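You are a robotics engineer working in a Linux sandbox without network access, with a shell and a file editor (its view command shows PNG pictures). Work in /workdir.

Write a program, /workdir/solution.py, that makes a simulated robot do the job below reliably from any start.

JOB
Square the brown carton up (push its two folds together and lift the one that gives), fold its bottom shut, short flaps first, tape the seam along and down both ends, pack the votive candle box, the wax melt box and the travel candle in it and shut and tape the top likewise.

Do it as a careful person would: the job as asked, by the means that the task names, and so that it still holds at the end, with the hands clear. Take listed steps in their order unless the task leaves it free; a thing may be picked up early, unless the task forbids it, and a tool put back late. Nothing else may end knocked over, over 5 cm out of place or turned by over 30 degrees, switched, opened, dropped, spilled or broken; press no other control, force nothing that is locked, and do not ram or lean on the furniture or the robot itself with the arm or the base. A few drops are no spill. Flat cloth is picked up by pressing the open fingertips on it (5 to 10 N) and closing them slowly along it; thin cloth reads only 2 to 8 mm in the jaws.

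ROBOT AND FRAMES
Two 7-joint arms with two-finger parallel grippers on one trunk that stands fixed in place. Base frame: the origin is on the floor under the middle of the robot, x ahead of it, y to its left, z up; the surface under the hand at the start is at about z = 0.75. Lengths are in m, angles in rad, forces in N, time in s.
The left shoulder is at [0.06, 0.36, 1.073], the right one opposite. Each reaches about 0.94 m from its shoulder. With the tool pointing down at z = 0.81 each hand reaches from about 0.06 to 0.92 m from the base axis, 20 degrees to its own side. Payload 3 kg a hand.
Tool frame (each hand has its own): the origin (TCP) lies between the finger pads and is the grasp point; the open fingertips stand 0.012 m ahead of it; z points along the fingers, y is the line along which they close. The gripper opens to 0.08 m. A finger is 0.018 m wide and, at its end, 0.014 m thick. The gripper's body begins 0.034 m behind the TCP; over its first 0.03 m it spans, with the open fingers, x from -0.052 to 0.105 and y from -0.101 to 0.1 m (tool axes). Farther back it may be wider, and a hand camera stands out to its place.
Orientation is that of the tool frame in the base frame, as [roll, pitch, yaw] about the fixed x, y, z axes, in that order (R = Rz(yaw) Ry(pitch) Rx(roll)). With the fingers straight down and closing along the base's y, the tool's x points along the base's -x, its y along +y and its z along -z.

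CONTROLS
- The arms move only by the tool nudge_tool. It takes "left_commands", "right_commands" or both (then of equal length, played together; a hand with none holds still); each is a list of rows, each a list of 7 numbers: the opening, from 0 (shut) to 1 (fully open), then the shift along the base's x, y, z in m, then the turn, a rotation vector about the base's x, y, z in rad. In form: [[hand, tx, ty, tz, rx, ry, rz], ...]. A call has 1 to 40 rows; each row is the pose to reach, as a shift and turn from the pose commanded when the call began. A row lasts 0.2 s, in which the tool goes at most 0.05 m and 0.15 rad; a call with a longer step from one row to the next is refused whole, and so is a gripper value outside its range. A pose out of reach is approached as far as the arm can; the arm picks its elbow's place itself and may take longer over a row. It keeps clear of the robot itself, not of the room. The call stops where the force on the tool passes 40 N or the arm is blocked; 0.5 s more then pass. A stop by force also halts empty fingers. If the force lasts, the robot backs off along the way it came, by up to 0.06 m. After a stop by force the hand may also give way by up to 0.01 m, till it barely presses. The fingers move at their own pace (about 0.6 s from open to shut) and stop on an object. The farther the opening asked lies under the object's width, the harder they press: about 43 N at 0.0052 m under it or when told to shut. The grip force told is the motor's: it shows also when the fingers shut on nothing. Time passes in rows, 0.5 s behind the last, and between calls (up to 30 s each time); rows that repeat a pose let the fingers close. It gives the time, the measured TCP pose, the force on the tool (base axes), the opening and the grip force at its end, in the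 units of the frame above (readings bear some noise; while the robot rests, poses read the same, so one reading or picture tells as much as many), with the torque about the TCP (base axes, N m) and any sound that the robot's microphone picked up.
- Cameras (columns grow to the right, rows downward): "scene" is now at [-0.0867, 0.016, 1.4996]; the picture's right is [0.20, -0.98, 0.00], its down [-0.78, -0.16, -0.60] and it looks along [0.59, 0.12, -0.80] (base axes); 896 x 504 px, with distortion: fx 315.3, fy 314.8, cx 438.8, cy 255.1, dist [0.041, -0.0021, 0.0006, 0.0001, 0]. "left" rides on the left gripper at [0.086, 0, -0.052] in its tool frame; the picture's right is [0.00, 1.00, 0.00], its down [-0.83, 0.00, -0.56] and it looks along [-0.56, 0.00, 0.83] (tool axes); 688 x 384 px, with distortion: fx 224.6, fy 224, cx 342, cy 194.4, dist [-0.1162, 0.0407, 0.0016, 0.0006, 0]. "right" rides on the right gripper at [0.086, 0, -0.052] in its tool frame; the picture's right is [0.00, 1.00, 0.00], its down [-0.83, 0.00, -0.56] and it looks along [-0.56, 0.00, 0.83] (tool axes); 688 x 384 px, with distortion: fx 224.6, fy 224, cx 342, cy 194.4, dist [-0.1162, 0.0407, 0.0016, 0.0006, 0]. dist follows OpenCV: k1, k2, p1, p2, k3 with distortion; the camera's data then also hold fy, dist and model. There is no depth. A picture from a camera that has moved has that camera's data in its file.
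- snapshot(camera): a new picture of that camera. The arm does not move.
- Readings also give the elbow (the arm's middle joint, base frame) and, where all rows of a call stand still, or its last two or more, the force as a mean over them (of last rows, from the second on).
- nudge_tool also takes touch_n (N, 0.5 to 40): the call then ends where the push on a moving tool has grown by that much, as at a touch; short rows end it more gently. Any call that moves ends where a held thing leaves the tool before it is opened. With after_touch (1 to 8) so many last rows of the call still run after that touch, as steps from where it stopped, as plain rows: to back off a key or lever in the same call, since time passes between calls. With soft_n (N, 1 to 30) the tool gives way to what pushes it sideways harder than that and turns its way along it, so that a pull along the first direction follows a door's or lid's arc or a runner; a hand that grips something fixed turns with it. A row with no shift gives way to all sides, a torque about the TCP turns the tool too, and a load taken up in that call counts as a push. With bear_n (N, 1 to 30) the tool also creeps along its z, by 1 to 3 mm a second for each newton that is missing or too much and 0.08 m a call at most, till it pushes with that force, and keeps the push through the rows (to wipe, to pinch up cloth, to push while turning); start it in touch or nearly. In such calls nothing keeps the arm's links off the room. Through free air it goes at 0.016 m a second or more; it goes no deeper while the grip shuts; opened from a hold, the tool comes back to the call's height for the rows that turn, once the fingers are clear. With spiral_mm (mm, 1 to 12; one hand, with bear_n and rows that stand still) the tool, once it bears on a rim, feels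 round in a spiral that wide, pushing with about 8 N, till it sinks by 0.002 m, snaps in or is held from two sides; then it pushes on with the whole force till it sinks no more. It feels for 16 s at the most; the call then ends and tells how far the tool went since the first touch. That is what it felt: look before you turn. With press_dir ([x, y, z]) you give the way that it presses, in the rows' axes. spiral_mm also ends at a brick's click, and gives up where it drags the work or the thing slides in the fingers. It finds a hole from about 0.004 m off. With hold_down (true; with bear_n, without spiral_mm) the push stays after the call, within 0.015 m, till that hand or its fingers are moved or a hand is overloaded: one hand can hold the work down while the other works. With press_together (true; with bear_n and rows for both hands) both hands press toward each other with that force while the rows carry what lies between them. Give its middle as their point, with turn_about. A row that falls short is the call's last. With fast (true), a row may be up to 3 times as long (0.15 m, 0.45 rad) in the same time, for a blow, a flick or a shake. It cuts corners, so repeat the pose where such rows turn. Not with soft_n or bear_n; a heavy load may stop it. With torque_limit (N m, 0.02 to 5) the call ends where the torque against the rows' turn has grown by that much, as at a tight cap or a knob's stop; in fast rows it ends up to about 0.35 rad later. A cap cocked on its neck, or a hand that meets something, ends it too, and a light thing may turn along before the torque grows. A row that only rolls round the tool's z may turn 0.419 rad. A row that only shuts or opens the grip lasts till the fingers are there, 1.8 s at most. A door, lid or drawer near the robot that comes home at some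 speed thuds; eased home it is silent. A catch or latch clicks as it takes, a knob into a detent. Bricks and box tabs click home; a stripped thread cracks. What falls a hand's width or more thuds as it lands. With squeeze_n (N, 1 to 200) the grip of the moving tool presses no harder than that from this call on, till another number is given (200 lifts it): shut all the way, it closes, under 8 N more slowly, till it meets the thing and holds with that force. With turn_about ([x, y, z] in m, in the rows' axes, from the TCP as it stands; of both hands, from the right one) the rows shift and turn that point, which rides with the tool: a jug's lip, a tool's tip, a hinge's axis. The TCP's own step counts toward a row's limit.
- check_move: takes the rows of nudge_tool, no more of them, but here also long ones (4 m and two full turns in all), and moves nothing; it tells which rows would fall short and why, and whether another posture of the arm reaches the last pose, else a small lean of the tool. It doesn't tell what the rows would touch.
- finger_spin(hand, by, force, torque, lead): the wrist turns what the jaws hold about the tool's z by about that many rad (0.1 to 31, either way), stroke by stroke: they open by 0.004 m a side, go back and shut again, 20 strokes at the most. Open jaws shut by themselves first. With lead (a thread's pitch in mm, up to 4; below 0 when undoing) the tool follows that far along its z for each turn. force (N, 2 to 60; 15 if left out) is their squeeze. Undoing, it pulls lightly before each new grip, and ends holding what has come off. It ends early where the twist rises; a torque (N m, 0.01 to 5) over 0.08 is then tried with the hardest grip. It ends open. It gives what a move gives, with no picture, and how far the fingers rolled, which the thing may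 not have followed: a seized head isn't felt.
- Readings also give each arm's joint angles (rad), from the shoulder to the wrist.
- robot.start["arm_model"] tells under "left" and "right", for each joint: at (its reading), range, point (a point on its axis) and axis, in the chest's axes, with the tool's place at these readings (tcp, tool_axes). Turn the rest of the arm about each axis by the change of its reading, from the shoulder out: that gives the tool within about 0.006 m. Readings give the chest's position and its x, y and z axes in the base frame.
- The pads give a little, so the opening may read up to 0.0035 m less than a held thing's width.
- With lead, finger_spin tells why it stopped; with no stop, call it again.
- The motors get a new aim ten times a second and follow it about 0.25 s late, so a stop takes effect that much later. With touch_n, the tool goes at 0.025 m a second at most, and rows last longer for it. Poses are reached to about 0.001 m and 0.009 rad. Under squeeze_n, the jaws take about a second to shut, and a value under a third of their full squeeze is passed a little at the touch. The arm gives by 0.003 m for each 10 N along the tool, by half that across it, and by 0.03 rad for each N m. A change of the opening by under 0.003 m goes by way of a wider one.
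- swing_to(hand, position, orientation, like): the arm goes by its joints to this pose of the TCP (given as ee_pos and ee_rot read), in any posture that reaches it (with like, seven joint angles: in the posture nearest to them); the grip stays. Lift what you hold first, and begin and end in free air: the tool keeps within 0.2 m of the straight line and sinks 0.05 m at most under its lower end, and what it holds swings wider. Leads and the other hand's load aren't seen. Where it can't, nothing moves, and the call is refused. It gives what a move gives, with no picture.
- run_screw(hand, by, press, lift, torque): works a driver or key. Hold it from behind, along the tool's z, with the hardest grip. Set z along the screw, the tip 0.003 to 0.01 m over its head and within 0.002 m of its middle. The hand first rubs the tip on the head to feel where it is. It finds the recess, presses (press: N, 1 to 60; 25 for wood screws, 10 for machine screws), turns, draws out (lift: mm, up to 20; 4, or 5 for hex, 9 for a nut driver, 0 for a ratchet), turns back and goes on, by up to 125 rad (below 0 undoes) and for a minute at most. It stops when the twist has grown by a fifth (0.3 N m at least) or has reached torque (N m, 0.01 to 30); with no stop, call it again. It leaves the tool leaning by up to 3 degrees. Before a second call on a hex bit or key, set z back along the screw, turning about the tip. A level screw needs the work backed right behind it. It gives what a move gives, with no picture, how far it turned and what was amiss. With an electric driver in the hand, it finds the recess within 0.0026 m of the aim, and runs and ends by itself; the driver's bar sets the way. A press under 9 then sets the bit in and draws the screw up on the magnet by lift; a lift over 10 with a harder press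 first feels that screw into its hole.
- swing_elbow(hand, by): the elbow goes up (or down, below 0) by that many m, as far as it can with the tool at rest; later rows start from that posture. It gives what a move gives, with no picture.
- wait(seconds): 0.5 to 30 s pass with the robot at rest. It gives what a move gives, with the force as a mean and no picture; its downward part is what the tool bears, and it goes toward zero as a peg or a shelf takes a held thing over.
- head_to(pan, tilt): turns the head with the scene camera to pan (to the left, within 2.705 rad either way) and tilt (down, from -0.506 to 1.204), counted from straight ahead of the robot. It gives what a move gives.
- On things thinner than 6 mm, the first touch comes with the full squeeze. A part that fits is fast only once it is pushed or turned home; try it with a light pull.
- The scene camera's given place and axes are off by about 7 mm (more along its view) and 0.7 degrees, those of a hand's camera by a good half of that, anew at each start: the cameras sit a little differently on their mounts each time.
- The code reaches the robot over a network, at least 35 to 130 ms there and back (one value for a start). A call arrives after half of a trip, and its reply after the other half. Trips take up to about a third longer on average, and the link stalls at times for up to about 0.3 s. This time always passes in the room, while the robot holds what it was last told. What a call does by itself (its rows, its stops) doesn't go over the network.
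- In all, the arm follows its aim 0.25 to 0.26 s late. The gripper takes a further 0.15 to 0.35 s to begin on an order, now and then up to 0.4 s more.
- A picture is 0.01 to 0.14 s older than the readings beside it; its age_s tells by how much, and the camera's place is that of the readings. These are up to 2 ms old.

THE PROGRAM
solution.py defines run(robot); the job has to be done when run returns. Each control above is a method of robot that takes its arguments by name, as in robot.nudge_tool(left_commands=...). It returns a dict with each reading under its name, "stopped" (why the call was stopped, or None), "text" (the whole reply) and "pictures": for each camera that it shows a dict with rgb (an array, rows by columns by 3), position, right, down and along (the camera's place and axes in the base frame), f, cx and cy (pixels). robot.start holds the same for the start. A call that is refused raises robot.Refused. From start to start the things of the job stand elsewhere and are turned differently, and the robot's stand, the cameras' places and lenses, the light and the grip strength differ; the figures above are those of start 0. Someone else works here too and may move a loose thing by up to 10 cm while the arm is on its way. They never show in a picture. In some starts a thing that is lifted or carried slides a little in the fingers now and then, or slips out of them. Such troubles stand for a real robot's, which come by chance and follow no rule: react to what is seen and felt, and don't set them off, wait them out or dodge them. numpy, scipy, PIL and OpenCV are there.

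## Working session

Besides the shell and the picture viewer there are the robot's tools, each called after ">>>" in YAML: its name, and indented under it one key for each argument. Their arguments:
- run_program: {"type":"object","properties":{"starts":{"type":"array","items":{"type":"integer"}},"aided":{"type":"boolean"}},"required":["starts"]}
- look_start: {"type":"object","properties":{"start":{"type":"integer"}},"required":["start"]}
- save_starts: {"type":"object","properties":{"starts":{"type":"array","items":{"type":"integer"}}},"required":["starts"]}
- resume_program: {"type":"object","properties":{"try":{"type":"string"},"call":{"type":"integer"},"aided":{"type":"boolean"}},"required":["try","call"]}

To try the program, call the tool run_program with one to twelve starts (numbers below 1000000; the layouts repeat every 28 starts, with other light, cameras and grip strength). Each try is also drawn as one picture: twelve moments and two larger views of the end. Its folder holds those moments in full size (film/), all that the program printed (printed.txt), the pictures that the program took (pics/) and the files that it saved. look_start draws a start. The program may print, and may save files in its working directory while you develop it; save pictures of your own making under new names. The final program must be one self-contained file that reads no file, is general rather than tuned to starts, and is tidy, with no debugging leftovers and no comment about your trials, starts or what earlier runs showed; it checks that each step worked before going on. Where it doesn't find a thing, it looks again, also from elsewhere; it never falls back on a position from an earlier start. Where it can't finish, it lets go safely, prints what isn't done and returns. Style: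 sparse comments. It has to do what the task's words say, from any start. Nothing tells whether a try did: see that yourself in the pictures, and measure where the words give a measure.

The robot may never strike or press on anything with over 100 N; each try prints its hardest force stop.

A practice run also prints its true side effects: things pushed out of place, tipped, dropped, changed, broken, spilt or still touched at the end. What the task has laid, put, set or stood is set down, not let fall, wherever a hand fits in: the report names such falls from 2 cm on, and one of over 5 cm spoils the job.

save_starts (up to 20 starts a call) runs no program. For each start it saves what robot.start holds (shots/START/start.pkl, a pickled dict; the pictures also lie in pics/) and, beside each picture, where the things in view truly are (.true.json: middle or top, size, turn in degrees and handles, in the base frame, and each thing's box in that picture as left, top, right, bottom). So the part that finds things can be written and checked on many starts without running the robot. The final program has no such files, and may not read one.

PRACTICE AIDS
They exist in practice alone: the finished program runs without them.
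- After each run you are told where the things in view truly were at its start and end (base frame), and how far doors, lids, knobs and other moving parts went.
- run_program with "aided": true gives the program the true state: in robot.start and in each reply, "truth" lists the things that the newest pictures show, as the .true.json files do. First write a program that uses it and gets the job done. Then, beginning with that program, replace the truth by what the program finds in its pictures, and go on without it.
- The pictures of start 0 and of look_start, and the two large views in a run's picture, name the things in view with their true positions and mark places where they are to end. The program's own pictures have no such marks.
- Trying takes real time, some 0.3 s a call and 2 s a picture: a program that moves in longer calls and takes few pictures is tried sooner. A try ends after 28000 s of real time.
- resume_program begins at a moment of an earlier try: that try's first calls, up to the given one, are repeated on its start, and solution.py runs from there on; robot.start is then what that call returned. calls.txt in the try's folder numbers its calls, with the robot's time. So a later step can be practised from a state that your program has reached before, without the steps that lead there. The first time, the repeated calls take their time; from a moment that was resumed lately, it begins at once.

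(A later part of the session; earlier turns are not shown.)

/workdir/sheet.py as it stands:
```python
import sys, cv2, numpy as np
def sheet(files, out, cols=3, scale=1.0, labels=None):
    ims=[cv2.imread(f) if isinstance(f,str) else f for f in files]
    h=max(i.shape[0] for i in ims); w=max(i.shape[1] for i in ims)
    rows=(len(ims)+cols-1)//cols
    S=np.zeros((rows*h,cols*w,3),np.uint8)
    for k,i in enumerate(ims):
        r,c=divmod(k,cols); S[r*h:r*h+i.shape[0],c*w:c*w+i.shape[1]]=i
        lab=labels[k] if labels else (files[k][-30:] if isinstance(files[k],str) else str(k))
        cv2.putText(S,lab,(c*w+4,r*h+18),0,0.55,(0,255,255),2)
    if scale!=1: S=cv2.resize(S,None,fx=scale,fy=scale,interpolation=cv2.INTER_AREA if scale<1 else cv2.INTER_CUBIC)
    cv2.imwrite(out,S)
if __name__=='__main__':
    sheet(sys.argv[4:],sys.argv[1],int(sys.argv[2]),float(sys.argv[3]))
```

```bash
cd /workdir && cat src/h_eyes.py src/e_things.py; cat off.py; ls runs/078_start3 runs/078_start3/pics; cat runs/078_start3/calls.txt | cut -c1-150 | sed -n 10,24p
```

```text
STANCE_SIZES = {'flat': (0.1185, FOLD, 0.013), 'tube': (0.1185, 0.104, 0.148), 'inverted': (0.106, 0.076, 0.238),
                'side': (0.1185, 0.076, 0.207), 'upright': (0.106, 0.076, 0.17)}


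def carton_block(sight):
    x, y, z = STANCE_SIZES[sight.stance]
    if sight.stance in RIM:
        y = max(y, HALF_WIDE - FLAP * np.sin(min(sight.flaps[:2]) * DEG))
        z -= FLAP * (1 - np.cos(np.clip(min(sight.flaps), 0, 90) * DEG))
    return Block(sight.frame, both(x), both(y), (0, z))


class Eyes:
    """Keeps track of where the things are, and tells the rig what stands in the room."""

    def __init__(self, rig):
        self.rig, self.cameras = rig, {name: Camera(name) for name in ('scene', *SIDES)}
        self.models = {'tape gun': GUN, **{name: goods_model(name) for name in GOODS}}
        self.at, self.views, self.leaflets, self.panels = {}, [], [], []
        self.table = self.places = self.sight = self.carton = self.alarm = None

    def view(self, name, picture=None, loads=True):
        rig, balls = self.rig, []
        for side in SIDES:
            at, radius = rig.body(Way(side, None, rig.width(side) / 0.08, None, rig.load[side] * loads), rig.joints(side))
            balls += list(zip(at, radius))[(len(LINKS) + len(HAND)) * (side == name):]
        if picture is None:
            reply = rig.robot.snapshot(camera=name)
            note_snap(rig, reply)  # DEV
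            picture = reply['pictures'][name]
        return View(self.cameras[name], picture, balls)

    def look(self, *names):
        self.views = [self.view(name) for name in names or self.cameras]
        return self.views

    def look_at(self, f):
        f = Frame(*f.o[:2], np.clip(wrap(f.yaw, np.pi / 2), -0.3, 0.3))
        first, second = sorted(SIDES, key=lambda side: OUT[side] * f.local(self.rig.aimed[side][0])[1])
        for side in first, second:
            with suppress(Unreachable):
                self.rig.enter(look_ways(f, side), (), beside=side == second)
        return self.look()

    def note(self, name, frame):
        self.at[name], self.rig.room[name] = frame, blocks_of(name, frame, self.overturned())
        note_thing(self.rig, name, frame)  # DEV

    def overturned(self):
        return self.models['tape gun'] is OVERTURNED

    def lose(self, name, side):
        """A thing that has left a hand is to be sought under it."""
        self.at[name] = Frame(*self.rig.aimed[side][0][:2], self.at[name].yaw)

    def note_carton(self, sight, values=None):
        self.sight, self.carton, self.rig.room['carton'] = sight, sight.frame, [carton_block(sight)]
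        model = carton_model(sight.stance, sight.flaps)
        self.panels = model.placed([*self.carton.o[:2], self.carton.yaw, *(model.values if values is None else values)])
        if sight.stance != 'flat':
            self.panels[:1] = self.panels[0][[[0, 1, 2, 3], [4, 5, 6, 7], [0, 1, 4, 5], [2, 3, 6, 7]]]

    def seek(self, name, views, places):
        """Looks for the gun or one of the goods among some places."""
        yaws = np.arange(0, 360, 12) if name == 'tape gun' else np.arange(0, 180, 20 if 'box' in name else 180)
        found, least, count = None, 0.4, 12
        for model in (GUN, OVERTURNED) if name == 'tape gun' and name in self.at else (self.models[name],):
            frame, mark = find(views, model, places, yaws * DEG)
            if mark > least:
                fit = Fit(views, [model], [frame])
                note_fit(name, fit, mark)  # DEV
                if fit.found > 0.3 and fit.count > count:
                    self.models[name], found, count = model, fit.frame, fit.count
                least = mark
        return found

    def find_again(self, name, views):
        """Finds a thing where it was, or near by."""
        last = self.at[name]
        fit = Fit(views, [self.models[name]], [last])
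        note_fit(name, fit)  # DEV
        if fit.found > 0.55 and fit.agree > 0.75 and fit.count > 20:
            return fit.frame
        return self.seek(name, views, grid(last, both(0.14), both(0.14), 0.012))

    def locate(self, name, views=None, sides=SIDES):
        """Finds a thing anew, from other places if need be, and tells how far it is from where it was thought to be."""
        last = self.at.get(name)
        views = views or self.views
        frame = (last and self.find_again(name, views)) or self.seek(name, views, self.places)
        for spot in self.lookouts(last):
            if frame:
                break
            frame = self.seek(name, self.look_over(spot, sides), self.places)
        if not frame:
            raise Failed(f'the {name} is nowhere to be seen')
        self.note(name, frame if not last or name == 'tape gun' else frame.facing(last.yaw, np.pi if 'box' in name else 1e-6))
        return self.at[name].off(last, 0.04) if last else 1.0

    def lookouts(self, last):
        spots = [self.table.moved(x, y) for x, y in ((0.2, -0.2), (0.38, -0.25), (0.2, -0.5), (0.2, -0.8), (0.38, -0.75))]
        return [last] + sorted(spots, key=lambda spot: np.linalg.norm(spot.o - last.o)) if last else spots

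    def look_over(self, spot, sides=SIDES):
        """Pictures of a spot from the hand that reaches it better, and from the head."""
        def ways(side):
            toward = unit((self.rig.arm[side].shoulder - spot.o) * [1, 1, 0])
            return [Way(side, [(spot.o + toward * back + EZ * height, leaning(turn(EZ, by * DEG) @ toward, 0))], self.rig.grip[side])
                    for back, height in ((0.05, 0.3), (0.15, 0.33), (-0.04, 0.33)) for by in (0, 50, -50)]
        free = [side for side in sides[::1 if spot.o[1] > 0 else -1] if not self.rig.load[side]]
        try:
            return self.look(self.rig.enter([way for side in free for way in ways(side)], (), len(sides) < 2).side, 'scene')
        except Unreachable:
            return self.look()

    def note_table(self, views):
        self.table = find_table(views)
        self.places = grid(self.table, (0.02, 0.66), (-1.3, -0.03), 0.015)
        self.leaflets = find_leaflets(views, self.table)
        self.rig.room['walls'] = blocks_of('walls', self.table)
        self.rig.room['leaflets'] = [block for frame in self.leaflets for block in blocks_of('leaflet', frame)]

    def survey(self):
        """Finds the table and all that is on it, and sets the cameras right against each other."""
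        first = [self.view(name, picture) for name, picture in self.rig.robot.start['pictures'].items()]
        self.note_table(first)
        flat, mark = find_flat(first, self.places)
        middle = flat if mark > 0.4 else self.table.moved(0.22, -0.5)
        views = self.look_at(Frame(min(middle.o[0], 0.6), np.clip(middle.o[1], -0.3, 0.15), 0))
        flat, mark = find_flat(views, self.places)
        for spot in self.lookouts(None):
            if mark < 0.4:
                views = views + self.look_over(spot)
                flat, mark = find_flat(views, self.places)
        if mark < 0.4:
            raise Failed('the flat carton is nowhere to be seen')
        found = {name: self.seek(name, views, self.places) or self.seek(name, first, self.places) for name in self.models}
        found = {name: frame for name, frame in found.items() if frame}
        fit = Fit(first + views, [FLAT, *map(self.models.get, found)], [flat, *found.values()], list(self.cameras.values()), (16, 10, 6, 4))
        note_fit('all', fit)  # DEV
        for name, state in zip(found, fit.states[1:]):
            self.note(name, Frame(*state))
        self.note_carton(Sight('flat', fit.frame.moved(yaw=np.pi * (slot_side(views, fit.frame) < 0))))
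        note_box(self.rig, 'flat', self.carton, [])  # DEV
        self.note_table(first + views)
        for name in self.models:
            if name not in found:
                self.locate(name)
        known = [corners_of(block) for name, blocks in self.rig.room.items() if name != 'walls' for block in blocks]
        self.rig.room['clutter'] = find_clutter(first + views, self.table, known)
        note_room(self)  # DEV

    def fit_carton(self, views, guess):
        model = carton_model(guess.stance, guess.flaps)
        fit = Fit(views, [model], [guess.frame])
        if fit.found < (0.6 if model is FLAT else 0.3) or fit.agree < 0.72:
            places = grid(guess.frame, both(0.14), both(0.14), 0.012)
            if model is FLAT:
                starts = [find_flat(views, places)[0].facing(guess.frame.yaw)]
            else:
                starts = [find(views, model, places, [guess.frame.yaw + by * DEG])[0] for by in (0, -20, 20, -45, 45)]
            fit = max([fit] + [Fit(views, [model], [start]) for start in starts], key=lambda fit: fit.count)
        note_fit(guess.stance, fit)  # DEV
        return fit

    def see_carton(self, guesses, misses=0):
        """Finds the carton anew, as the one of the guesses that fits best, and notices what else has been moved."""
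        self.rig.room['carton'] = [carton_block(guess) for guess in guesses]
        views = self.look_at(guesses[0].frame.moved(*0.06 * bool(misses) * vec(-np.sin(2 * misses), np.cos(2 * misses))))
        fit, guess = max(((self.fit_carton(views, guess), guess) for guess in guesses), key=lambda pair: pair[0].count * pair[0].agree)
        if fit.found < 0.25 or fit.agree < 0.6:
            raise Failed('the carton does not stand as it should')
        self.note_carton(Sight(guess.stance, fit.frame, tuple(fit.values[1:5] / DEG) or guess.flaps), fit.values)
        note_box(self.rig, guess.stance, self.carton, fit.values)  # DEV
        for name, model in self.models.items():
            last = self.at.get(name)
            if name in self.rig.room and vacant(views, model.placed([*last.o[:2], last.yaw]), 0.003) > 0.4:
                self.locate(name, views)

    def see_shut(self, guesses):
        """Measures the carton while the left hand holds it shut."""
        views = self.look('scene', 'right')
        fits = [Fit(views, [carton_model(guess.stance, guess.flaps)], [guess.frame]) for guess in guesses]
        for fit in fits: note_fit('shut', fit); print('   ', fit.frame, fit.doubt, (fit.values[:5] / DEG).round())  # DEV
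        if max(fit.count for fit in fits) > 1.2 * fits[0].count + 10:
            raise Failed('the flaps are not shut')
        if fits[0].agree > 0.7 and fits[0].doubt[:2].max() < 0.002:
            self.note_carton(guesses[0]._replace(frame=fits[0].frame), fits[0].values)
        else:
            self.note_carton(guesses[0])
        note_box(self.rig, guesses[0].stance, self.carton, fits[0].values)  # DEV

    def check_carton(self, *cameras):
        """A last look before the hands close in; it sounds the alarm once for each place."""
        if not (self.alarm and self.alarm.off(self.carton) < 0.006):
            share = vacant(self.look('scene', *cameras), self.panels, 0.006)
            print(f'  vacant {share:.3f}')  # DEV
            if share > 0.03:
                self.alarm = self.carton
                raise Failed('the carton has been moved')

    def see_tape(self):
        """Tells if tape lies along the seam and down both ends, as far as the hands can look."""
        f, top = self.carton, RIM[self.sight.stance] + CARD / 2
        seam = [tape_shade(self.views, f, x, top) for x in np.linspace(-0.09, 0.09, 7)]
        tails = []
        for end in 1, -1:
            with suppress(Unreachable):
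                views = self.look(self.rig.enter(end_look_ways(f, top, end), ()).side)
                tails += [tape_shade(views, f, end * (HALF_LONG + CARD / 2), top - down) for down in (0.015, 0.03)]
                print('  tail', np.round([tape_shade(views, f, end * (HALF_LONG + CARD / 2), top - down) for down in np.arange(0.01, 0.08, 0.005)], 1))  # DEV
        print('  tape', np.round(seam, 2), np.round(tails, 2))  # DEV
        return min(seam + tails) > 0.2

    def gun_in_hand(self):
        """How deep the gun lies between the pads and how it is turned there; None if the hand's camera cannot tell."""
        view, tool = self.view('right', loads=False), self.rig.pose('right')
        guesses = [held_gun_model(tool, depth, pivot * DEG)
                   for depth, pivot in ((0, 0), (0, 7), (0, -5), (0.008, 0), (0.016, 0), (0.016, -10))]
        fits = [Fit([view], [guess], [HOME], reaches=(24, 12, 6, 4)) for guess in guesses]
        fit = max(fits, key=lambda fit: fit.count * (1.3 if fit is fits[0] else 1))
        print('  held', (fit.values[:3] * 1000).round(1), (fit.values[3:] / DEG).round(1), fit.count, round(fit.agree, 2))  # DEV
        return fit.values[2:4] if fit.count > 45 and fit.agree > 0.65 else None


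def box(xs, ys, zs):
    return np.array([(x, y, z) for x in xs for y in ys for z in zs], float)


def drum(x, y, radius, zs):
    return np.array([(x + radius * np.cos(a), y + radius * np.sin(a), z) for a in np.arange(20) * np.pi / 10 for z in zs])


def flat_parts():
    """The flat carton's walls and flaps; the fold that stays is at +y, the bottom flaps are at -x."""
    def panel(half, *ends):
        return np.vstack([box(both(half), (y,), (z - CARD / 2, z + CARD / 2)) for y, z in ends])
    return [part for long, short, end in ((0.048, 0.048, FOLD), (0.1183, 0.1145, FOLD - 0.003)) for part in (
        panel(long, (end, 0.002), (-0.03, 0.002)), panel(short, (-0.03, 0.002), (-end, 0.002)),
        panel(short, (end, 0.006), (0.03, 0.0105)), panel(long, (0.03, 0.0105), (-end, 0.0105)))]


def gun_parts(butt=-0.1225):
    """The red handle and hub of the tape gun lying on its side, from the place where it is held."""
    section = [(y * (0.0065 + 0.0045 * np.cos(a)), GUN_MIDDLE + z * (0.0103 + 0.0045 * np.sin(a)))
               for y in (-1, 1) for z in (-1, 1) for a in (0, np.pi / 4, np.pi / 2)]
    return [np.array([(x, y, z) for x in (butt, 0.0047) for y, z in section]), drum(0.0646, 0.0266, 0.0383, (0.053,))]


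def overturned_parts():
    """What shows of handle and hub when the gun lies with its steel plate up."""
    handle, hub = gun_parts()
    return [np.minimum(handle, (-0.012, 1, 1)), np.maximum(hub[hub[:, 1] > 0.037], (0, 0.043, 0)) * (1, -1, 1)]


# How the carton may stand: the turn from upright, and whether the lower flaps are shut.
STANCES = {'tube': (turn(EY, -np.pi / 2) @ turn(EZ, np.pi / 2), False), 'inverted': (np.eye(3), False),
           'side': (turn(EY, np.pi / 2), True), 'upright': (np.eye(3), True)}


def carton_parts(stance, shear, *angles):
    """The squared carton: its walls and its upper flaps (left, right, far, near), then the lower ones."""
    R, shut = STANCES[stance]
    parts = [box(both(HALF_LONG + CARD / 2), both(HALF_WIDE + CARD / 2), (-TALL / 2 - shut * CARD / 2, TALL / 2 - CARD / 2))]
    hinges = [(EY, HALF_WIDE, 0.099, TALL / 2), (-EY, HALF_WIDE, 0.099, TALL / 2),
              (EX, HALF_LONG, 0.067, TALL / 2 - CARD), (-EX, HALF_LONG, 0.067, TALL / 2 - CARD)]
    for k, angle in enumerate(angles):
        (out, half, width, height), up = hinges[k % 4], EZ if k < 4 else -EZ
        axes = [up * np.cos(angle) - out * np.sin(angle), np.cross(up, out), up * np.sin(angle) + out * np.cos(angle)]
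        parts.append(out * half + up * height + box((0, FLAP), both(width), both(CARD / 2)) @ axes)
    parts = [(part + np.outer(part[:, 1], EX * np.tan(shear))) @ R.T for part in parts]
    lift = {'tube': HALF_WIDE + CARD / 2, 'side': HALF_LONG + CARD / 2}.get(stance, RIM.get(stance, 0) - TALL / 2)
    return [part + EZ * lift for part in parts]


def carton_model(stance, flaps):
    if stance == 'flat':
        return FLAT
    lower = [] if STANCES[stance][1] else [0] * 4
    values, spread = [0, *flaps] + lower, [3, 8, 8, 8, 8] + [2] * len(lower)
    return Model(lambda *v: carton_parts(stance, *v), 'carton', 'table', np.multiply(values, DEG), np.multiply(spread, DEG))


FLAT = Model(flat_parts, 'card', 'table')
GUN = Model(gun_parts, 'red')
OVERTURNED = Model(overturned_parts, 'red')
GOODS = {'votive candle box': ('green', (0.09, 0.046, 0.04)), 'wax melt box': ('purple', (0.085, 0.05, 0.028)),
         'travel candle': ('blue', (0.056, 0.056, 0.04))}


def held_gun_model(tool, depth, pivot):
    """The gun's handle before the hand's camera: where the hand is on it (x, y, z) and how it is turned there (y, z)."""
    def parts(x, y, z, pitch, yaw):
        R = tool[1] @ DOWN @ turn(vec(0, -pitch, -yaw))
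        return [tool[0] - HOME.o + (gun_parts(-0.075)[0] - vec(x, y, GUN_MIDDLE + z)) @ R.T]
    model = Model(parts, 'red', None, (0, 0, depth, pivot, 0), (0.006, 0.003, 0.003, 0.15, 0.02))
    model.play = (1e-6,) * 3
    return model


def goods_model(name):
    colour, (long, wide, tall) = GOODS[name]
    return Model(lambda: [drum(0, 0, wide / 2, (0, tall)) if long == wide else box(both(long / 2), both(wide / 2), (0, tall))], colour)


def find_table(views):
    """The table's front left corner, with x along its depth."""
    cells = grid(Frame(0, 0, 0), (0.1, 1.4), (-0.9, 1.0), 0.005)
    seen = np.array([view.shows('table', cells) for view in views])
    green = ((seen > 0).sum(0) > 0.4 * np.abs(seen).sum(0)).reshape(-1, len(np.unique(cells[:, 0])))
    green = cells[ndimage.binary_opening(green, iterations=3).ravel()]
    if len(green) < 3000:
        raise Failed('the table is not in view')

    def sharpness(yaw):
        depth = green @ turn(EZ, yaw)[:, 0]
        return np.maximum(0, 0.03 - np.abs(depth - np.percentile(depth, 0.1))).sum()

    yaw = max(np.arange(-65, 65, 0.5) * DEG, key=sharpness)
    local = green @ turn(EZ, yaw)
    return Frame(*(turn(EZ, yaw) @ vec(np.percentile(local[:, 0], 0.3) - 0.002, np.percentile(local[:, 1], 99.9) + 0.005, 0))[:2], yaw)


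def find_leaflets(views, table):
    """The standing leaflets, by the middle of their front foot."""
    ys = np.linspace(-0.2, 0.2, 14)
    face = np.array([(0.364 * z, y, z) for y in ys for z in (0.006, 0.012)]
                    + [(0.364 * z, y, z) for y in both(0.203) for z in (0.03, 0.06, 0.09)])
    around = np.array([(-0.01, y, 0) for y in ys] + [(x, y, 0) for y in both(0.222) for x in (-0.005, 0.005, 0.015)])
    clues, found = [('white', face, 1), ('white', around, -1)], []
    places, yaws = grid(table, (0.2, 0.66), (-1.5, -0.15), 0.01), table.yaw + np.arange(-16, 17, 2) * DEG
    marks = search(views, clues, places, yaws)
    while marks.max() > 0.33 and len(found) < 3:
        k, i = np.unravel_index(np.argmax(marks), marks.shape)
        rough = Frame(*places[i, :2], yaws[k])
        found.append(best_place(views, clues, grid(rough, both(0.012), both(0.03), 0.003), rough.yaw + np.arange(-3, 4) * DEG)[0])
        found[-1].mark = marks.max()  # DEV
        marks[:, np.abs(rough.local(places)[:, 1]) < 0.4] = 0
    return found


def find_flat(views, places):
    ring = np.array([(x, y, 0) for x in both(0.13) for y in np.linspace(-0.16, 0.16, 8)]
                    + [(x, y, 0) for y in both(0.182) for x in np.linspace(-0.11, 0.11, 6)])
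    inner = np.array([(x, y, 0.01) for x in np.linspace(-0.105, 0.105, 6) for y in np.linspace(-0.157, 0.157, 8)])
    return best_place(views, [('card', inner, 1), ('card', ring, -0.5)], places, np.arange(-90, 90, 6) * DEG)


def slot_side(views, frame):
    """Positive if the dark slots between the flaps lie toward the frame's +y."""
    def darkest(view, y):
        points = np.array([[frame.at(x, y + dy, 0.011) for x in (-0.1, -0.085, -0.07, 0.07, 0.085, 0.1)]
                           for dy in np.linspace(-0.012, 0.012, 17)])
        at = view.project(points)[0]
        light = view.pick(view.tone[..., 2], at)
        return ((np.median(light, 0) - light.min(0)) * view.pick(view.clear, at).all(0)).mean()
    return sum(darkest(view, 0.03) - darkest(view, -0.03) for view in views)


def tape_shade(views, frame, x, z):
    """How much more orange the middle of the carton is than its sides, at a place along the seam."""
    def orange(view, ys):
        return np.median(view.pick(view.tone, view.project(np.array([frame.at(x, y, z) for y in ys]))[0]) @ (1, -1, 0))
    return max(min(orange(view, side * vec(0.003, 0.006, 0.009)) - orange(view, side * vec(0.042, 0.05, 0.058)) for side in (1, -1))
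               for view in views)


def find(views, model, places, yaws):
    return best_place(views, [(model.inside, model.sample(), 1)], places, yaws)


def find_clutter(views, table, known):
    """Blocks over the parts of the table that something covers which is none of the known parts."""
    step, xs, ys = 0.01, (0.02, 0.68), (-1.5, -0.03)
    cells = grid(table, xs, ys, step)
    free, covered = np.zeros(len(cells), bool), np.zeros(len(cells), bool)
    for view in views:
        seen, explained = view.shows('table', cells), view.cover(known)
        free |= seen > 0
        covered |= (seen < 0) & (view.pick(cv2.dilate(explained, np.ones((11, 11))), view.project(cells)[0]) == 0)
    taken = (covered & ~free).reshape(-1, int(round((xs[1] - xs[0]) / step)) + 1)
    labels = ndimage.label(ndimage.binary_opening(taken, np.ones((4, 4))))[0]
    return [Block(table, xs[0] + step * vec(cols.start - 1, cols.stop), ys[0] + step * vec(rows.start - 1, rows.stop), (0, 0.12))
            for rows, cols in ndimage.find_objects(labels)]


def blocks_of(name, frame, overturned=False):
    if name in GOODS:
        long, wide, tall = GOODS[name][1]
        return [Block(frame, both(long / 2), both(wide / 2), (0, tall))]
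    if name == 'tape gun':
        parts = (-0.127, 0.023, -0.012, 0.03, 0.045), (0.011, 0.119, -0.027, 0.081, 0.056), (0.013, 0.181, -0.045, 0, 0.058)
        return [Block(frame, part[:2], vec(*part[2:4]) * (-1 if overturned else 1), (0, part[4])) for part in parts]
    if name == 'leaflet':
        return [Block(frame, (0, 0.193), both(0.21), (0, 0.265), 0.364)]
    window = [Block(frame, (-1, 1), (-0.082, 1), (0.205, 0.27)), Block(frame, (-1, 0.4), (-0.04, 1), (0.27, 2))]
    return [Block(frame, (-1, 1), (-0.005, 1), (-1, 2)), Block(frame, (0.7, 2), (-3, 1), (-1, 2))] + window


def corners_of(block):
    low, high = block.middle - block.half, block.middle + block.half
    corners = box(*zip(low, high))
    corners[:, 0] -= np.sign(corners[:, 0] - block.middle[0]) * block.taper * corners[:, 2]
    return block.frame.o + corners @ block.frame.R.T
import pickle, glob, json, sys, time
src = ''.join(open(f).read() for f in sorted(glob.glob('/workdir/src/[a-y]_*.py'))) + open('/workdir/src/z_dev.py').read()
exec(src)
class Fake:
    def __init__(s, n):
        s.start = pickle.load(open(f'/workdir/shots/{n}/start.pkl', 'rb'))
def fake(n): return Rig(Fake(n))
def ck(t, step): return restore(open(f'/workdir/runs/{t}/ck_{step}.pkl' if t != 'dry' else f'/workdir/v/ck_{step}.pkl', 'rb').read(), type('R', (), {'start': pickle.load(open('/workdir/shots/0/start.pkl', 'rb'))})())
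def closest(rig, ql, qr, n=4):
    (a, ra), (b, rb) = rig.body(rig.standing('left'), ql), rig.body(rig.standing('right'), qr)
    D = np.linalg.norm(a[:, None] - b, axis=-1) - ra[:, None] - rb
    name = lambda i: f'link{i}' if i < len(LINKS) else f'hand{i - len(LINKS)}'
    return [(name(i), name(j), round(D[i, j], 3)) for i, j in zip(*np.unravel_index(np.argsort(D.ravel())[:n], D.shape))]
runs/078_start3:
calls.txt
ck_0review.pkl
ck_10review.pkl
ck_11turn_gun_over.pkl
ck_12end.pkl
ck_1turn_gun_over.pkl
ck_2review.pkl
ck_3turn_gun_over.pkl
ck_4review.pkl
ck_5turn_gun_over.pkl
ck_6review.pkl
ck_7turn_gun_over.pkl
ck_8review.pkl
ck_9turn_gun_over.pkl
film
film.png
log.txt
pics
printed.txt
solution.py

runs/078_start3/pics:
000_left.json
000_left.png
000_right.json
000_right.png
000_scene.json
000_scene.png
004_scene.json
004_scene.png
005_left.json
005_left.png
006_right.json
006_right.png
012_right.json
012_right.png
013_scene.json
013_scene.png
021_scene.json
021_scene.png
027_scene.json
027_scene.png
028_left.json
028_left.png
029_right.json
029_right.png
030_scene.json
030_scene.png
031_left.json
031_left.png
032_right.json
032_right.png
037_scene.json
037_scene.png
038_left.json
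038_left.png
039_right.json
039_right.png
040_scene.json
040_scene.png
041_left.json
041_left.png
042_right.json
042_right.png
047_scene.json
047_scene.png
048_left.json
048_left.png
049_right.json
049_right.png
050_scene.json
050_scene.png
051_left.json
051_left.png
052_right.json
052_right.png
057_scene.json
057_scene.png
058_left.json
058_left.png
059_right.json
059_right.png
060_scene.json
060_scene.png
061_left.json
061_left.png
062_right.json
062_right.png
067_scene.json
067_scene.png
068_left.json
068_left.png
069_right.json
069_right.png
070_scene.json
070_scene.png
071_left.json
071_left.png
072_right.json
072_right.png
077_scene.json
077_scene.png
078_left.json
078_left.png
079_right.json
079_right.png
080_scene.json
080_scene.png
081_left.json
081_left.png
082_right.json
082_right.png
10 23.5 s snapshot
11 25.1 s nudge_tool
12 27.3 s nudge_tool
13 31.7 s nudge_tool
14 37.3 s nudge_tool
15 38.5 s nudge_tool
16 38.6 s snapshot
17 40.0 s nudge_tool
18 41.9 s nudge_tool
19 43.2 s nudge_tool
20 48.0 s nudge_tool
21 48.1 s snapshot
22 48.2 s snapshot
23 48.2 s snapshot
24 51.3 s snapshot
```

```bash
cd /workdir && python sheet.py v/a.png 2 0.9 runs/078_start3/pics/013_scene.png runs/078_start3/pics/021_scene.png runs/078_start3/pics/030_scene.png runs/078_start3/pics/032_right.png; cat src/z_dev.py | sed -n 1,183p | grep -n "def " 
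```

```text
6:def trace(rig, paths, stopped, options):
15:def note_mark(rig, side, marks):
17:def note_swing(rig, side, like):
21:def T(rig): return {t['name']: t for t in rig.now.get('truth', [])}
22:def state(rig, tag=''):
31:def audit(rig, rows):
44:def note_site(f, cost, worst, chosen, rig):
46:def explain(rig, ways, ignore):
59:def note_snap(rig, reply):
62:def _err(a, b, period): return f'{1000 * (a.o - b.o)[0]:.0f},{1000 * (a.o - b.o)[1]:.0f},{wrap(a.yaw - b.yaw, period) / DEG:.1f}'
64:def note_fit(name, fit, mark=None): FITS.append(f'{name[:4]} n{fit.count} a{fit.agree:.2f} f{fit.found:.2f}' + (f' m{mark:.2f}' if mark else ''))
65:def _fits():
67:def note_thing(rig, name, f):
71:def note_box(rig, stance, f, values):
84:def note_room(eyes):
87:def note_end(job):
90:def flaps(rig):
98:def state(rig, tag=''):
102:    def __init__(s, robot, n=0): s._r, s.n = robot, n
103:    def __getattr__(s, k):
106:        def call(**a):
110:def _freeze(o, memo):
122:def _thaw(o, memo):
136:def checkpoint(job, name):
144:def restore(data, robot):
157:def guarded(job, work):
160:    def print(*a):
166:def run(robot):
169:def drift(rig):
175:def state(rig, tag=''):
178:def inspect(job):
```

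View /workdir/v/a.png

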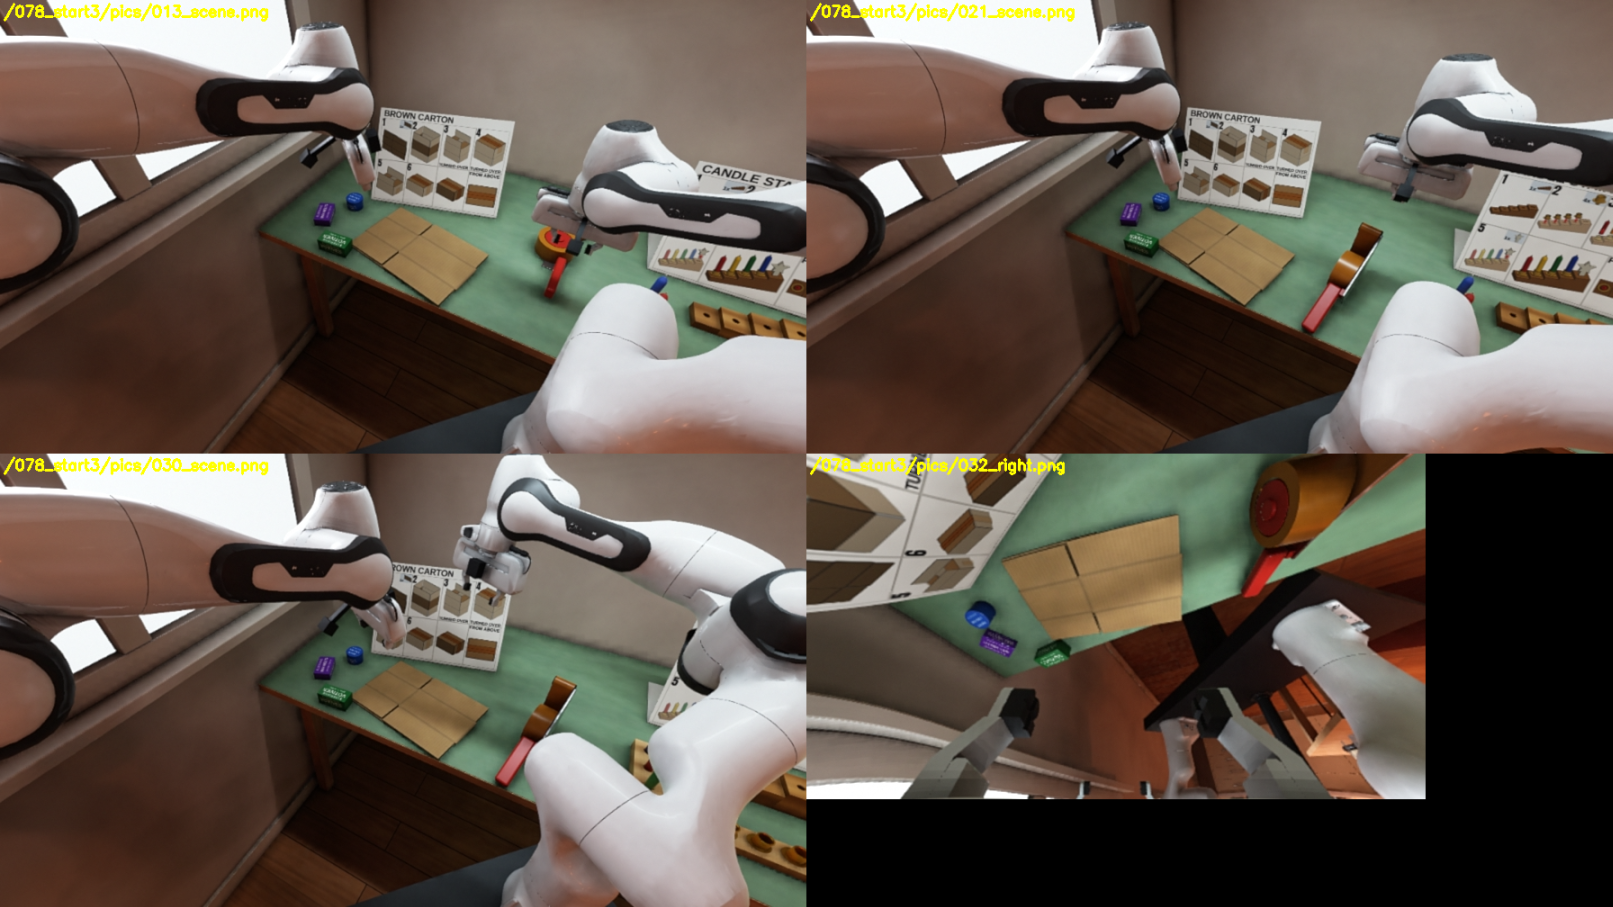

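```bash
cd /workdir && sed -n 44,60p src/z_dev.py; sed -n 100,183p src/z_dev.py; cat src/a_geom.py | sed -n 1,172p; ls runs/078_start0 runs/072_start44 | head -40
```

```text
def note_site(f, cost, worst, chosen, rig):
    if VERBOSE: print(f'    {f} cost {cost:.2f} worst {worst:.2f} n {len(chosen)}', chosen[-1].side if chosen and chosen[-1] else '')
def explain(rig, ways, ignore):
    o = []
    for w in ways:
        b = hand_balls(w.poses, finger_balls(w.opening), *w.load)
        g = min((clearance(b, bl), n) for n, bl in rig.room.items() if n not in ignore)
        if g[0] < -0.003: o.append(f'{g[1][:4]}{g[0] * 1000:.0f}'); continue
        m, tr = rig.best(w, ignore)
        if m[0] <= -9: o.append('--'); continue
        k = rig.marks[:6, 0].argmin(); c = 'LAKHSN'[k]
        if k == 0: L = rig.arm[w.side].limits; c = 'q' + str(1 + np.minimum(tr[0] - L[:, 0], L[:, 1] - tr[0]).min(0).argmin())
        o.append(f'{max(m[0], -0.9):.1f}{c}')
    return ' '.join(o)
SEEN = {}
def note_snap(rig, reply):
    if SEEN.get('t') != rig.now['t']: SEEN.clear(); SEEN['t'] = rig.now['t']
    print(round(rig.now['t']), tag, 'L', F(rig.force('left')), 'R', F(rig.force('right')), flaps(rig))
class Counted:
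    def __init__(s, robot, n=0): s._r, s.n = robot, n
    def __getattr__(s, k):
        v = getattr(s._r, k)
        if k in ('start', 'Refused'): return v
        def call(**a):
            s.n += 1
            return v(**a)
        return call
def _freeze(o, memo):
    if type(o).__name__ in ('Job', 'Rig', 'Eyes', 'Planner', 'Arm', 'Frame', 'Block', 'Camera', 'Folding', 'Cloud'):
        if id(o) not in memo:
            memo[id(o)] = r = {'__class': type(o).__name__}
            r.update({k: _freeze(v, memo) for k, v in vars(o).items() if k not in ('robot', 'models', 'views', 'pictures')})
        return memo[id(o)]
    if isinstance(o, Counter): return o
    if isinstance(o, Way): return {'__way': _freeze(tuple(o), memo)}
    if isinstance(o, Sight): return {'__sight': _freeze(tuple(o), memo)}
    if isinstance(o, dict): return {k: _freeze(v, memo) for k, v in o.items() if k != 'pictures'}
    if isinstance(o, (list, tuple)): return (list if isinstance(o, list) else tuple)(_freeze(v, memo) for v in o)
    return o
def _thaw(o, memo):
    if isinstance(o, dict) and '__class' in o:
        if id(o) not in memo:
            memo[id(o)] = r = object.__new__(globals()[o['__class']])
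            vars(r).update({k: _thaw(v, memo) for k, v in o.items() if k != '__class'})
        return memo[id(o)]
    if isinstance(o, Counter): return o
    if isinstance(o, dict) and '__way' in o: return Way(*_thaw(o['__way'], memo))
    if isinstance(o, dict) and '__sight' in o: return Sight(*_thaw(o['__sight'], memo))
    if isinstance(o, dict): return {k: _thaw(v, memo) for k, v in o.items()}
    if isinstance(o, (list, tuple)): return type(o)(_thaw(v, memo) for v in o)
    return o
class Enough(BaseException): pass
LAST = []
def checkpoint(job, name):
    n = getattr(job.rig.robot, 'n', -1); JOB[:] = [job]
    job.count = getattr(job, 'count', -1) + 1; tag = f'{job.count}{name}'
    print(f'== {tag} call {n} t {job.rig.now["t"]:.0f}')
    job.count -= 1; pickle.dump((n, _freeze(job, {})), open(f'ck_{tag}.pkl', 'wb')); job.count += 1
    if LAST and LAST[0] == name:
        LAST.pop(0)
        if not LAST: raise Enough
def restore(data, robot):
    n, frozen = pickle.loads(data); job = _thaw(frozen, {})
    job.rig.robot = Counted(robot, n); fresh = Eyes(job.rig); job.eyes.models, job.eyes.views = fresh.models, []
    if 'left_ee_pos' in robot.start and 'resumed' in globals():
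        off = {k: np.linalg.norm(np.subtract(robot.start[k + '_ee_pos'], job.rig.now[k + '_ee_pos'])) for k in SIDES}
        job.rig.now.update({k: v for k, v in robot.start.items() if k in job.rig.now})
        for k in SIDES:
            if off[k] > 0.0015: _print('REPLAY OFF', k, off[k].round(4)); job.rig.aimed[k] = job.rig.pose(k)
    vars(job).setdefault('shifted', False)
    if job.planner: vars(job.planner).setdefault('spurned', [])
    for k, v in vars(fresh).items(): vars(job.eyes).setdefault(k, v)
    return job
_print = print; LOG = []
def guarded(job, work):
    global print
    log = open('log.txt', 'w')
    def print(*a):
        LOG.append(' '.join(map(str, a))); _print(*a, file=log, flush=True)
    try: work()
    except Enough: pass
    LAST.clear(); checkpoint(job, 'end')
    _print(*[l[:140] for l in LOG if l.startswith(('  TEXT', '  STOP', '  AUDIT', 'Trouble')) and 'snap' not in l][:8], 'UNDONE ' + ', '.join(job.undone()) if job.undone() else 'DONE', sep='\n')
def run(robot):
    job = Job(Counted(robot)); guarded(job, job.work)
JOB = []
def drift(rig):
    t = T(rig); W = [t.get('brown carton' + k) for k in ('', ' back wall', ' left wall', ' right wall')]
    P = [(np.array(a['centre']), np.array(b['centre'])) for a, b in (W[:2], W[2:]) if a and b]
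    if not P or not JOB or JOB[0].eyes.carton is None: return ''
    d = max((b - a for a, b in P), key=lambda d: np.hypot(*d[:2]) * (1 + 9 * (np.linalg.norm(d) > 0.17)))
    return '@' + _err(Frame(*((P[0][0] + P[0][1]) / 2)[:2], np.arctan2(d[1], d[0])), JOB[0].eyes.carton, np.pi / 2)
def state(rig, tag=''):
    F = lambda v: ','.join(f'{x:.0f}' for x in v + 0.0).replace('-0', '0')
    print(round(rig.now['t']), tag, 'L', F(rig.force('left')), 'R', F(rig.force('right')), flaps(rig), drift(rig))
def inspect(job):
    """Pictures of both end walls."""
    rig, (stance, f, _) = job.rig, job.eyes.sight
    for end in (1, -1):
        ways = [Way(s, [(f.at(end * x, 0, RIM[stance] + z), leaning(turn(EZ, a * DEG) @ f.x * end, 0))], 1.0) for x, z in ((0.13, 0.07), (0.11, 0.12)) for a in (0, 30, -30, 60, -60) for s in ('right', 'left')]
        job.eyes.look(rig.enter(ways, ()).side)
"""Squares a carton up, tapes its bottom, packs three things in it and tapes its top."""
from collections import Counter, namedtuple
from contextlib import suppress
from itertools import product

import cv2
import numpy as np
from scipy import ndimage
from scipy.spatial.distance import cdist
from scipy.spatial.transform import Rotation

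DEG = np.pi / 180
EX, EY, EZ = np.eye(3)
SIDES = ('left', 'right')
OUT = {'left': 1, 'right': -1}
OTHER = {'left': 'right', 'right': 'left'}
DOWN = np.diag([-1.0, 1.0, -1.0])
TABLE = 0.75
TIP = 0.012
GIVE = 0.00033

HALF_LONG, HALF_WIDE, TALL, FLAP, CARD, FOLD = 0.1015, 0.072, 0.096, 0.0705, 0.004, 0.17
RIM = {'inverted': 0.167, 'upright': 0.098}
SPREAD = (-47, -47, 0, 0)
TIPPED = {'tube': 'inverted', 'inverted': 'side', 'side': 'upright'}
GUN_MIDDLE, GUN_NOSE, ROLLER = 0.029, 0.176, 0.0125

# One way to do a move: the hand, its poses and opening, what tells it from other ways, balls for its load, and clouds to shun.
Way = namedtuple('Way', 'side poses opening style load shun', defaults=(None, (), ()))
# How the carton stands, where, and the angles of its upper flaps (left, right, far, near) in degrees: 0 upright, 90 shut.
Sight = namedtuple('Sight', 'stance frame flaps', defaults=((0, 0, 0, 0),))


class Failed(Exception):
    pass


class Unreachable(Failed):
    pass


def vec(*values):
    return np.array(values, float)


def unit(v):
    return np.asarray(v, float) / np.linalg.norm(v)


def cross(a, b):
    return a[..., [1, 2, 0]] * b[..., [2, 0, 1]] - a[..., [2, 0, 1]] * b[..., [1, 2, 0]]


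def turn(axis, angle=1.0):
    return cv2.Rodrigues(np.asarray(axis, float) * angle)[0]


def rotvec(R):
    sine = (R[..., [2, 0, 1], [1, 2, 0]] - R[..., [1, 2, 0], [2, 0, 1]]) / 2
    size, cosine = np.linalg.norm(sine, axis=-1), (np.trace(R, axis1=-2, axis2=-1) - 1) / 2
    if R.ndim == 2 and cosine < -0.99:
        return Rotation.from_matrix(R).as_rotvec()
    return sine * (np.arctan2(size, cosine) / (size + 1e-12))[..., None]


def wrap(angle, period=2 * np.pi):
    return (angle + period / 2) % period - period / 2


def aim(z, x):
    z = unit(z)
    x = unit(x - z * (z @ x))
    return np.column_stack([x, cross(z, x), z])


def leaning(toward, lean, camera=1):
    """Fingers down, the wrist leant toward a level direction; camera=1 puts the camera on that side."""
    toward = np.asarray(toward, float)
    return aim(-EZ * np.cos(lean) - toward * np.sin(lean), camera * (toward * np.cos(lean) - EZ * np.sin(lean)))


def placed(point, R, local=(0, 0, TIP)):
    """The tool pose that brings a point of the tool frame to a point of the room."""
    return np.asarray(point, float) - R @ np.asarray(local, float), R


def raised(pose, by):
    return (pose[0] + EZ * by,) + tuple(pose[1:])


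def between(a, b, share):
    return a[0] + (b[0] - a[0]) * share, turn(rotvec(b[1] @ a[1].T), share) @ a[1]


def steps(a, b, step, angle):
    far = max(np.linalg.norm(b[0] - a[0]) / step, np.linalg.norm(rotvec(b[1] @ a[1].T)) / angle)
    return max(1, int(np.ceil(far - 1e-6)))


def dense(poses, step=0.04, angle=0.15):
    path = [poses[0][:2]]
    for a, b in zip(poses, poses[1:]):
        n = steps(a, b, step, angle)
        path += [between(a, b, (i + 1) / n) for i in range(n)]
    return path


def both(half):
    return -half, half


def arc(a, b, step=6):
    return np.linspace(a, b, int(abs(b - a) / step) + 2)


class Frame:
    """A place on the table with a heading."""

    def __init__(self, x, y, yaw):
        self.o, self.yaw, self.R = vec(x, y, TABLE), yaw, turn(EZ, yaw)
        self.x, self.y = self.R[:, 0], self.R[:, 1]

    def at(self, x=0.0, y=0.0, z=0.0):
        return self.o + self.R @ vec(x, y, z)

    def local(self, points):
        return (np.asarray(points) - self.o) @ self.R

    def moved(self, x=0.0, y=0.0, yaw=0.0):
        return Frame(*self.at(x, y)[:2], self.yaw + yaw)

    def toward(self, other, share):
        return Frame(*(self.o + (other.o - self.o) * share)[:2], self.yaw + wrap(other.yaw - self.yaw) * share)

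    def facing(self, yaw, period=np.pi):
        return Frame(*self.o[:2], yaw + wrap(self.yaw - yaw, period))

    def off(self, other, lever=0.1):
        return np.linalg.norm(self.o - other.o) + lever * abs(wrap(self.yaw - other.yaw))

    def __repr__(self):  # DEV
        return f'({self.o[0]:.4f}, {self.o[1]:.4f}, {self.yaw / DEG:.1f})'  # DEV


HOME = Frame(0, 0, 0)


class Block:
    """An obstacle: a box in a frame, whose depth may taper toward its top."""

    def __init__(self, frame, x, y, z, taper=0.0):
        self.frame, self.taper = frame, taper
        low, high = np.array([x, y, z], float).T
        self.middle, self.half = (low + high) / 2, np.abs(high - low) / 2

    def distance(self, points):
        p = self.frame.local(points.reshape(-1, 3))
        x, y, z = (np.abs(p[:, k] - self.middle[k]) - self.half[k] for k in range(3))
        if self.taper:
            x = (x + self.taper * p[:, 2]) / np.hypot(1, self.taper)
        outside = np.sqrt(np.maximum(x, 0) ** 2 + np.maximum(y, 0) ** 2 + np.maximum(z, 0) ** 2)
        return (outside + np.minimum(np.maximum(np.maximum(x, y), z), 0)).reshape(points.shape[:-1])


class Cloud:
    """An obstacle made of balls."""

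    def __init__(self, at, radius):
        self.at, self.radius = at.reshape(-1, 3), np.broadcast_to(radius, at.shape[:-1]).ravel()

    def distance(self, points):
        return (cdist(points.reshape(-1, 3), self.at) - self.radius).min(1).reshape(points.shape[:-1])
runs/072_start44:
calls.txt
ck_0survey.pkl
ck_10seal.pkl
ck_11lay_gun.pkl
ck_12review.pkl
ck_13tip.pkl
ck_14review.pkl
ck_15tip.pkl
ck_16review.pkl
ck_17spread_longs.pkl
ck_18review.pkl
ck_19pack.pkl
ck_1plan.pkl
ck_20pack.pkl
ck_21pack.pkl
ck_22review.pkl
ck_23raise_longs.pkl
ck_24review.pkl
ck_25crease_shorts.pkl
ck_26review.pkl
ck_27seal.pkl
ck_28lay_gun.pkl
ck_29review.pkl
ck_2square.pkl
ck_30end.pkl
ck_3review.pkl
ck_4tip.pkl
ck_5review.pkl
ck_6carry.pkl
ck_7review.pkl
ck_8crease_shorts.pkl
ck_9review.pkl
film.png
log.txt
printed.txt
solution.py

runs/078_start0:
calls.txt
```

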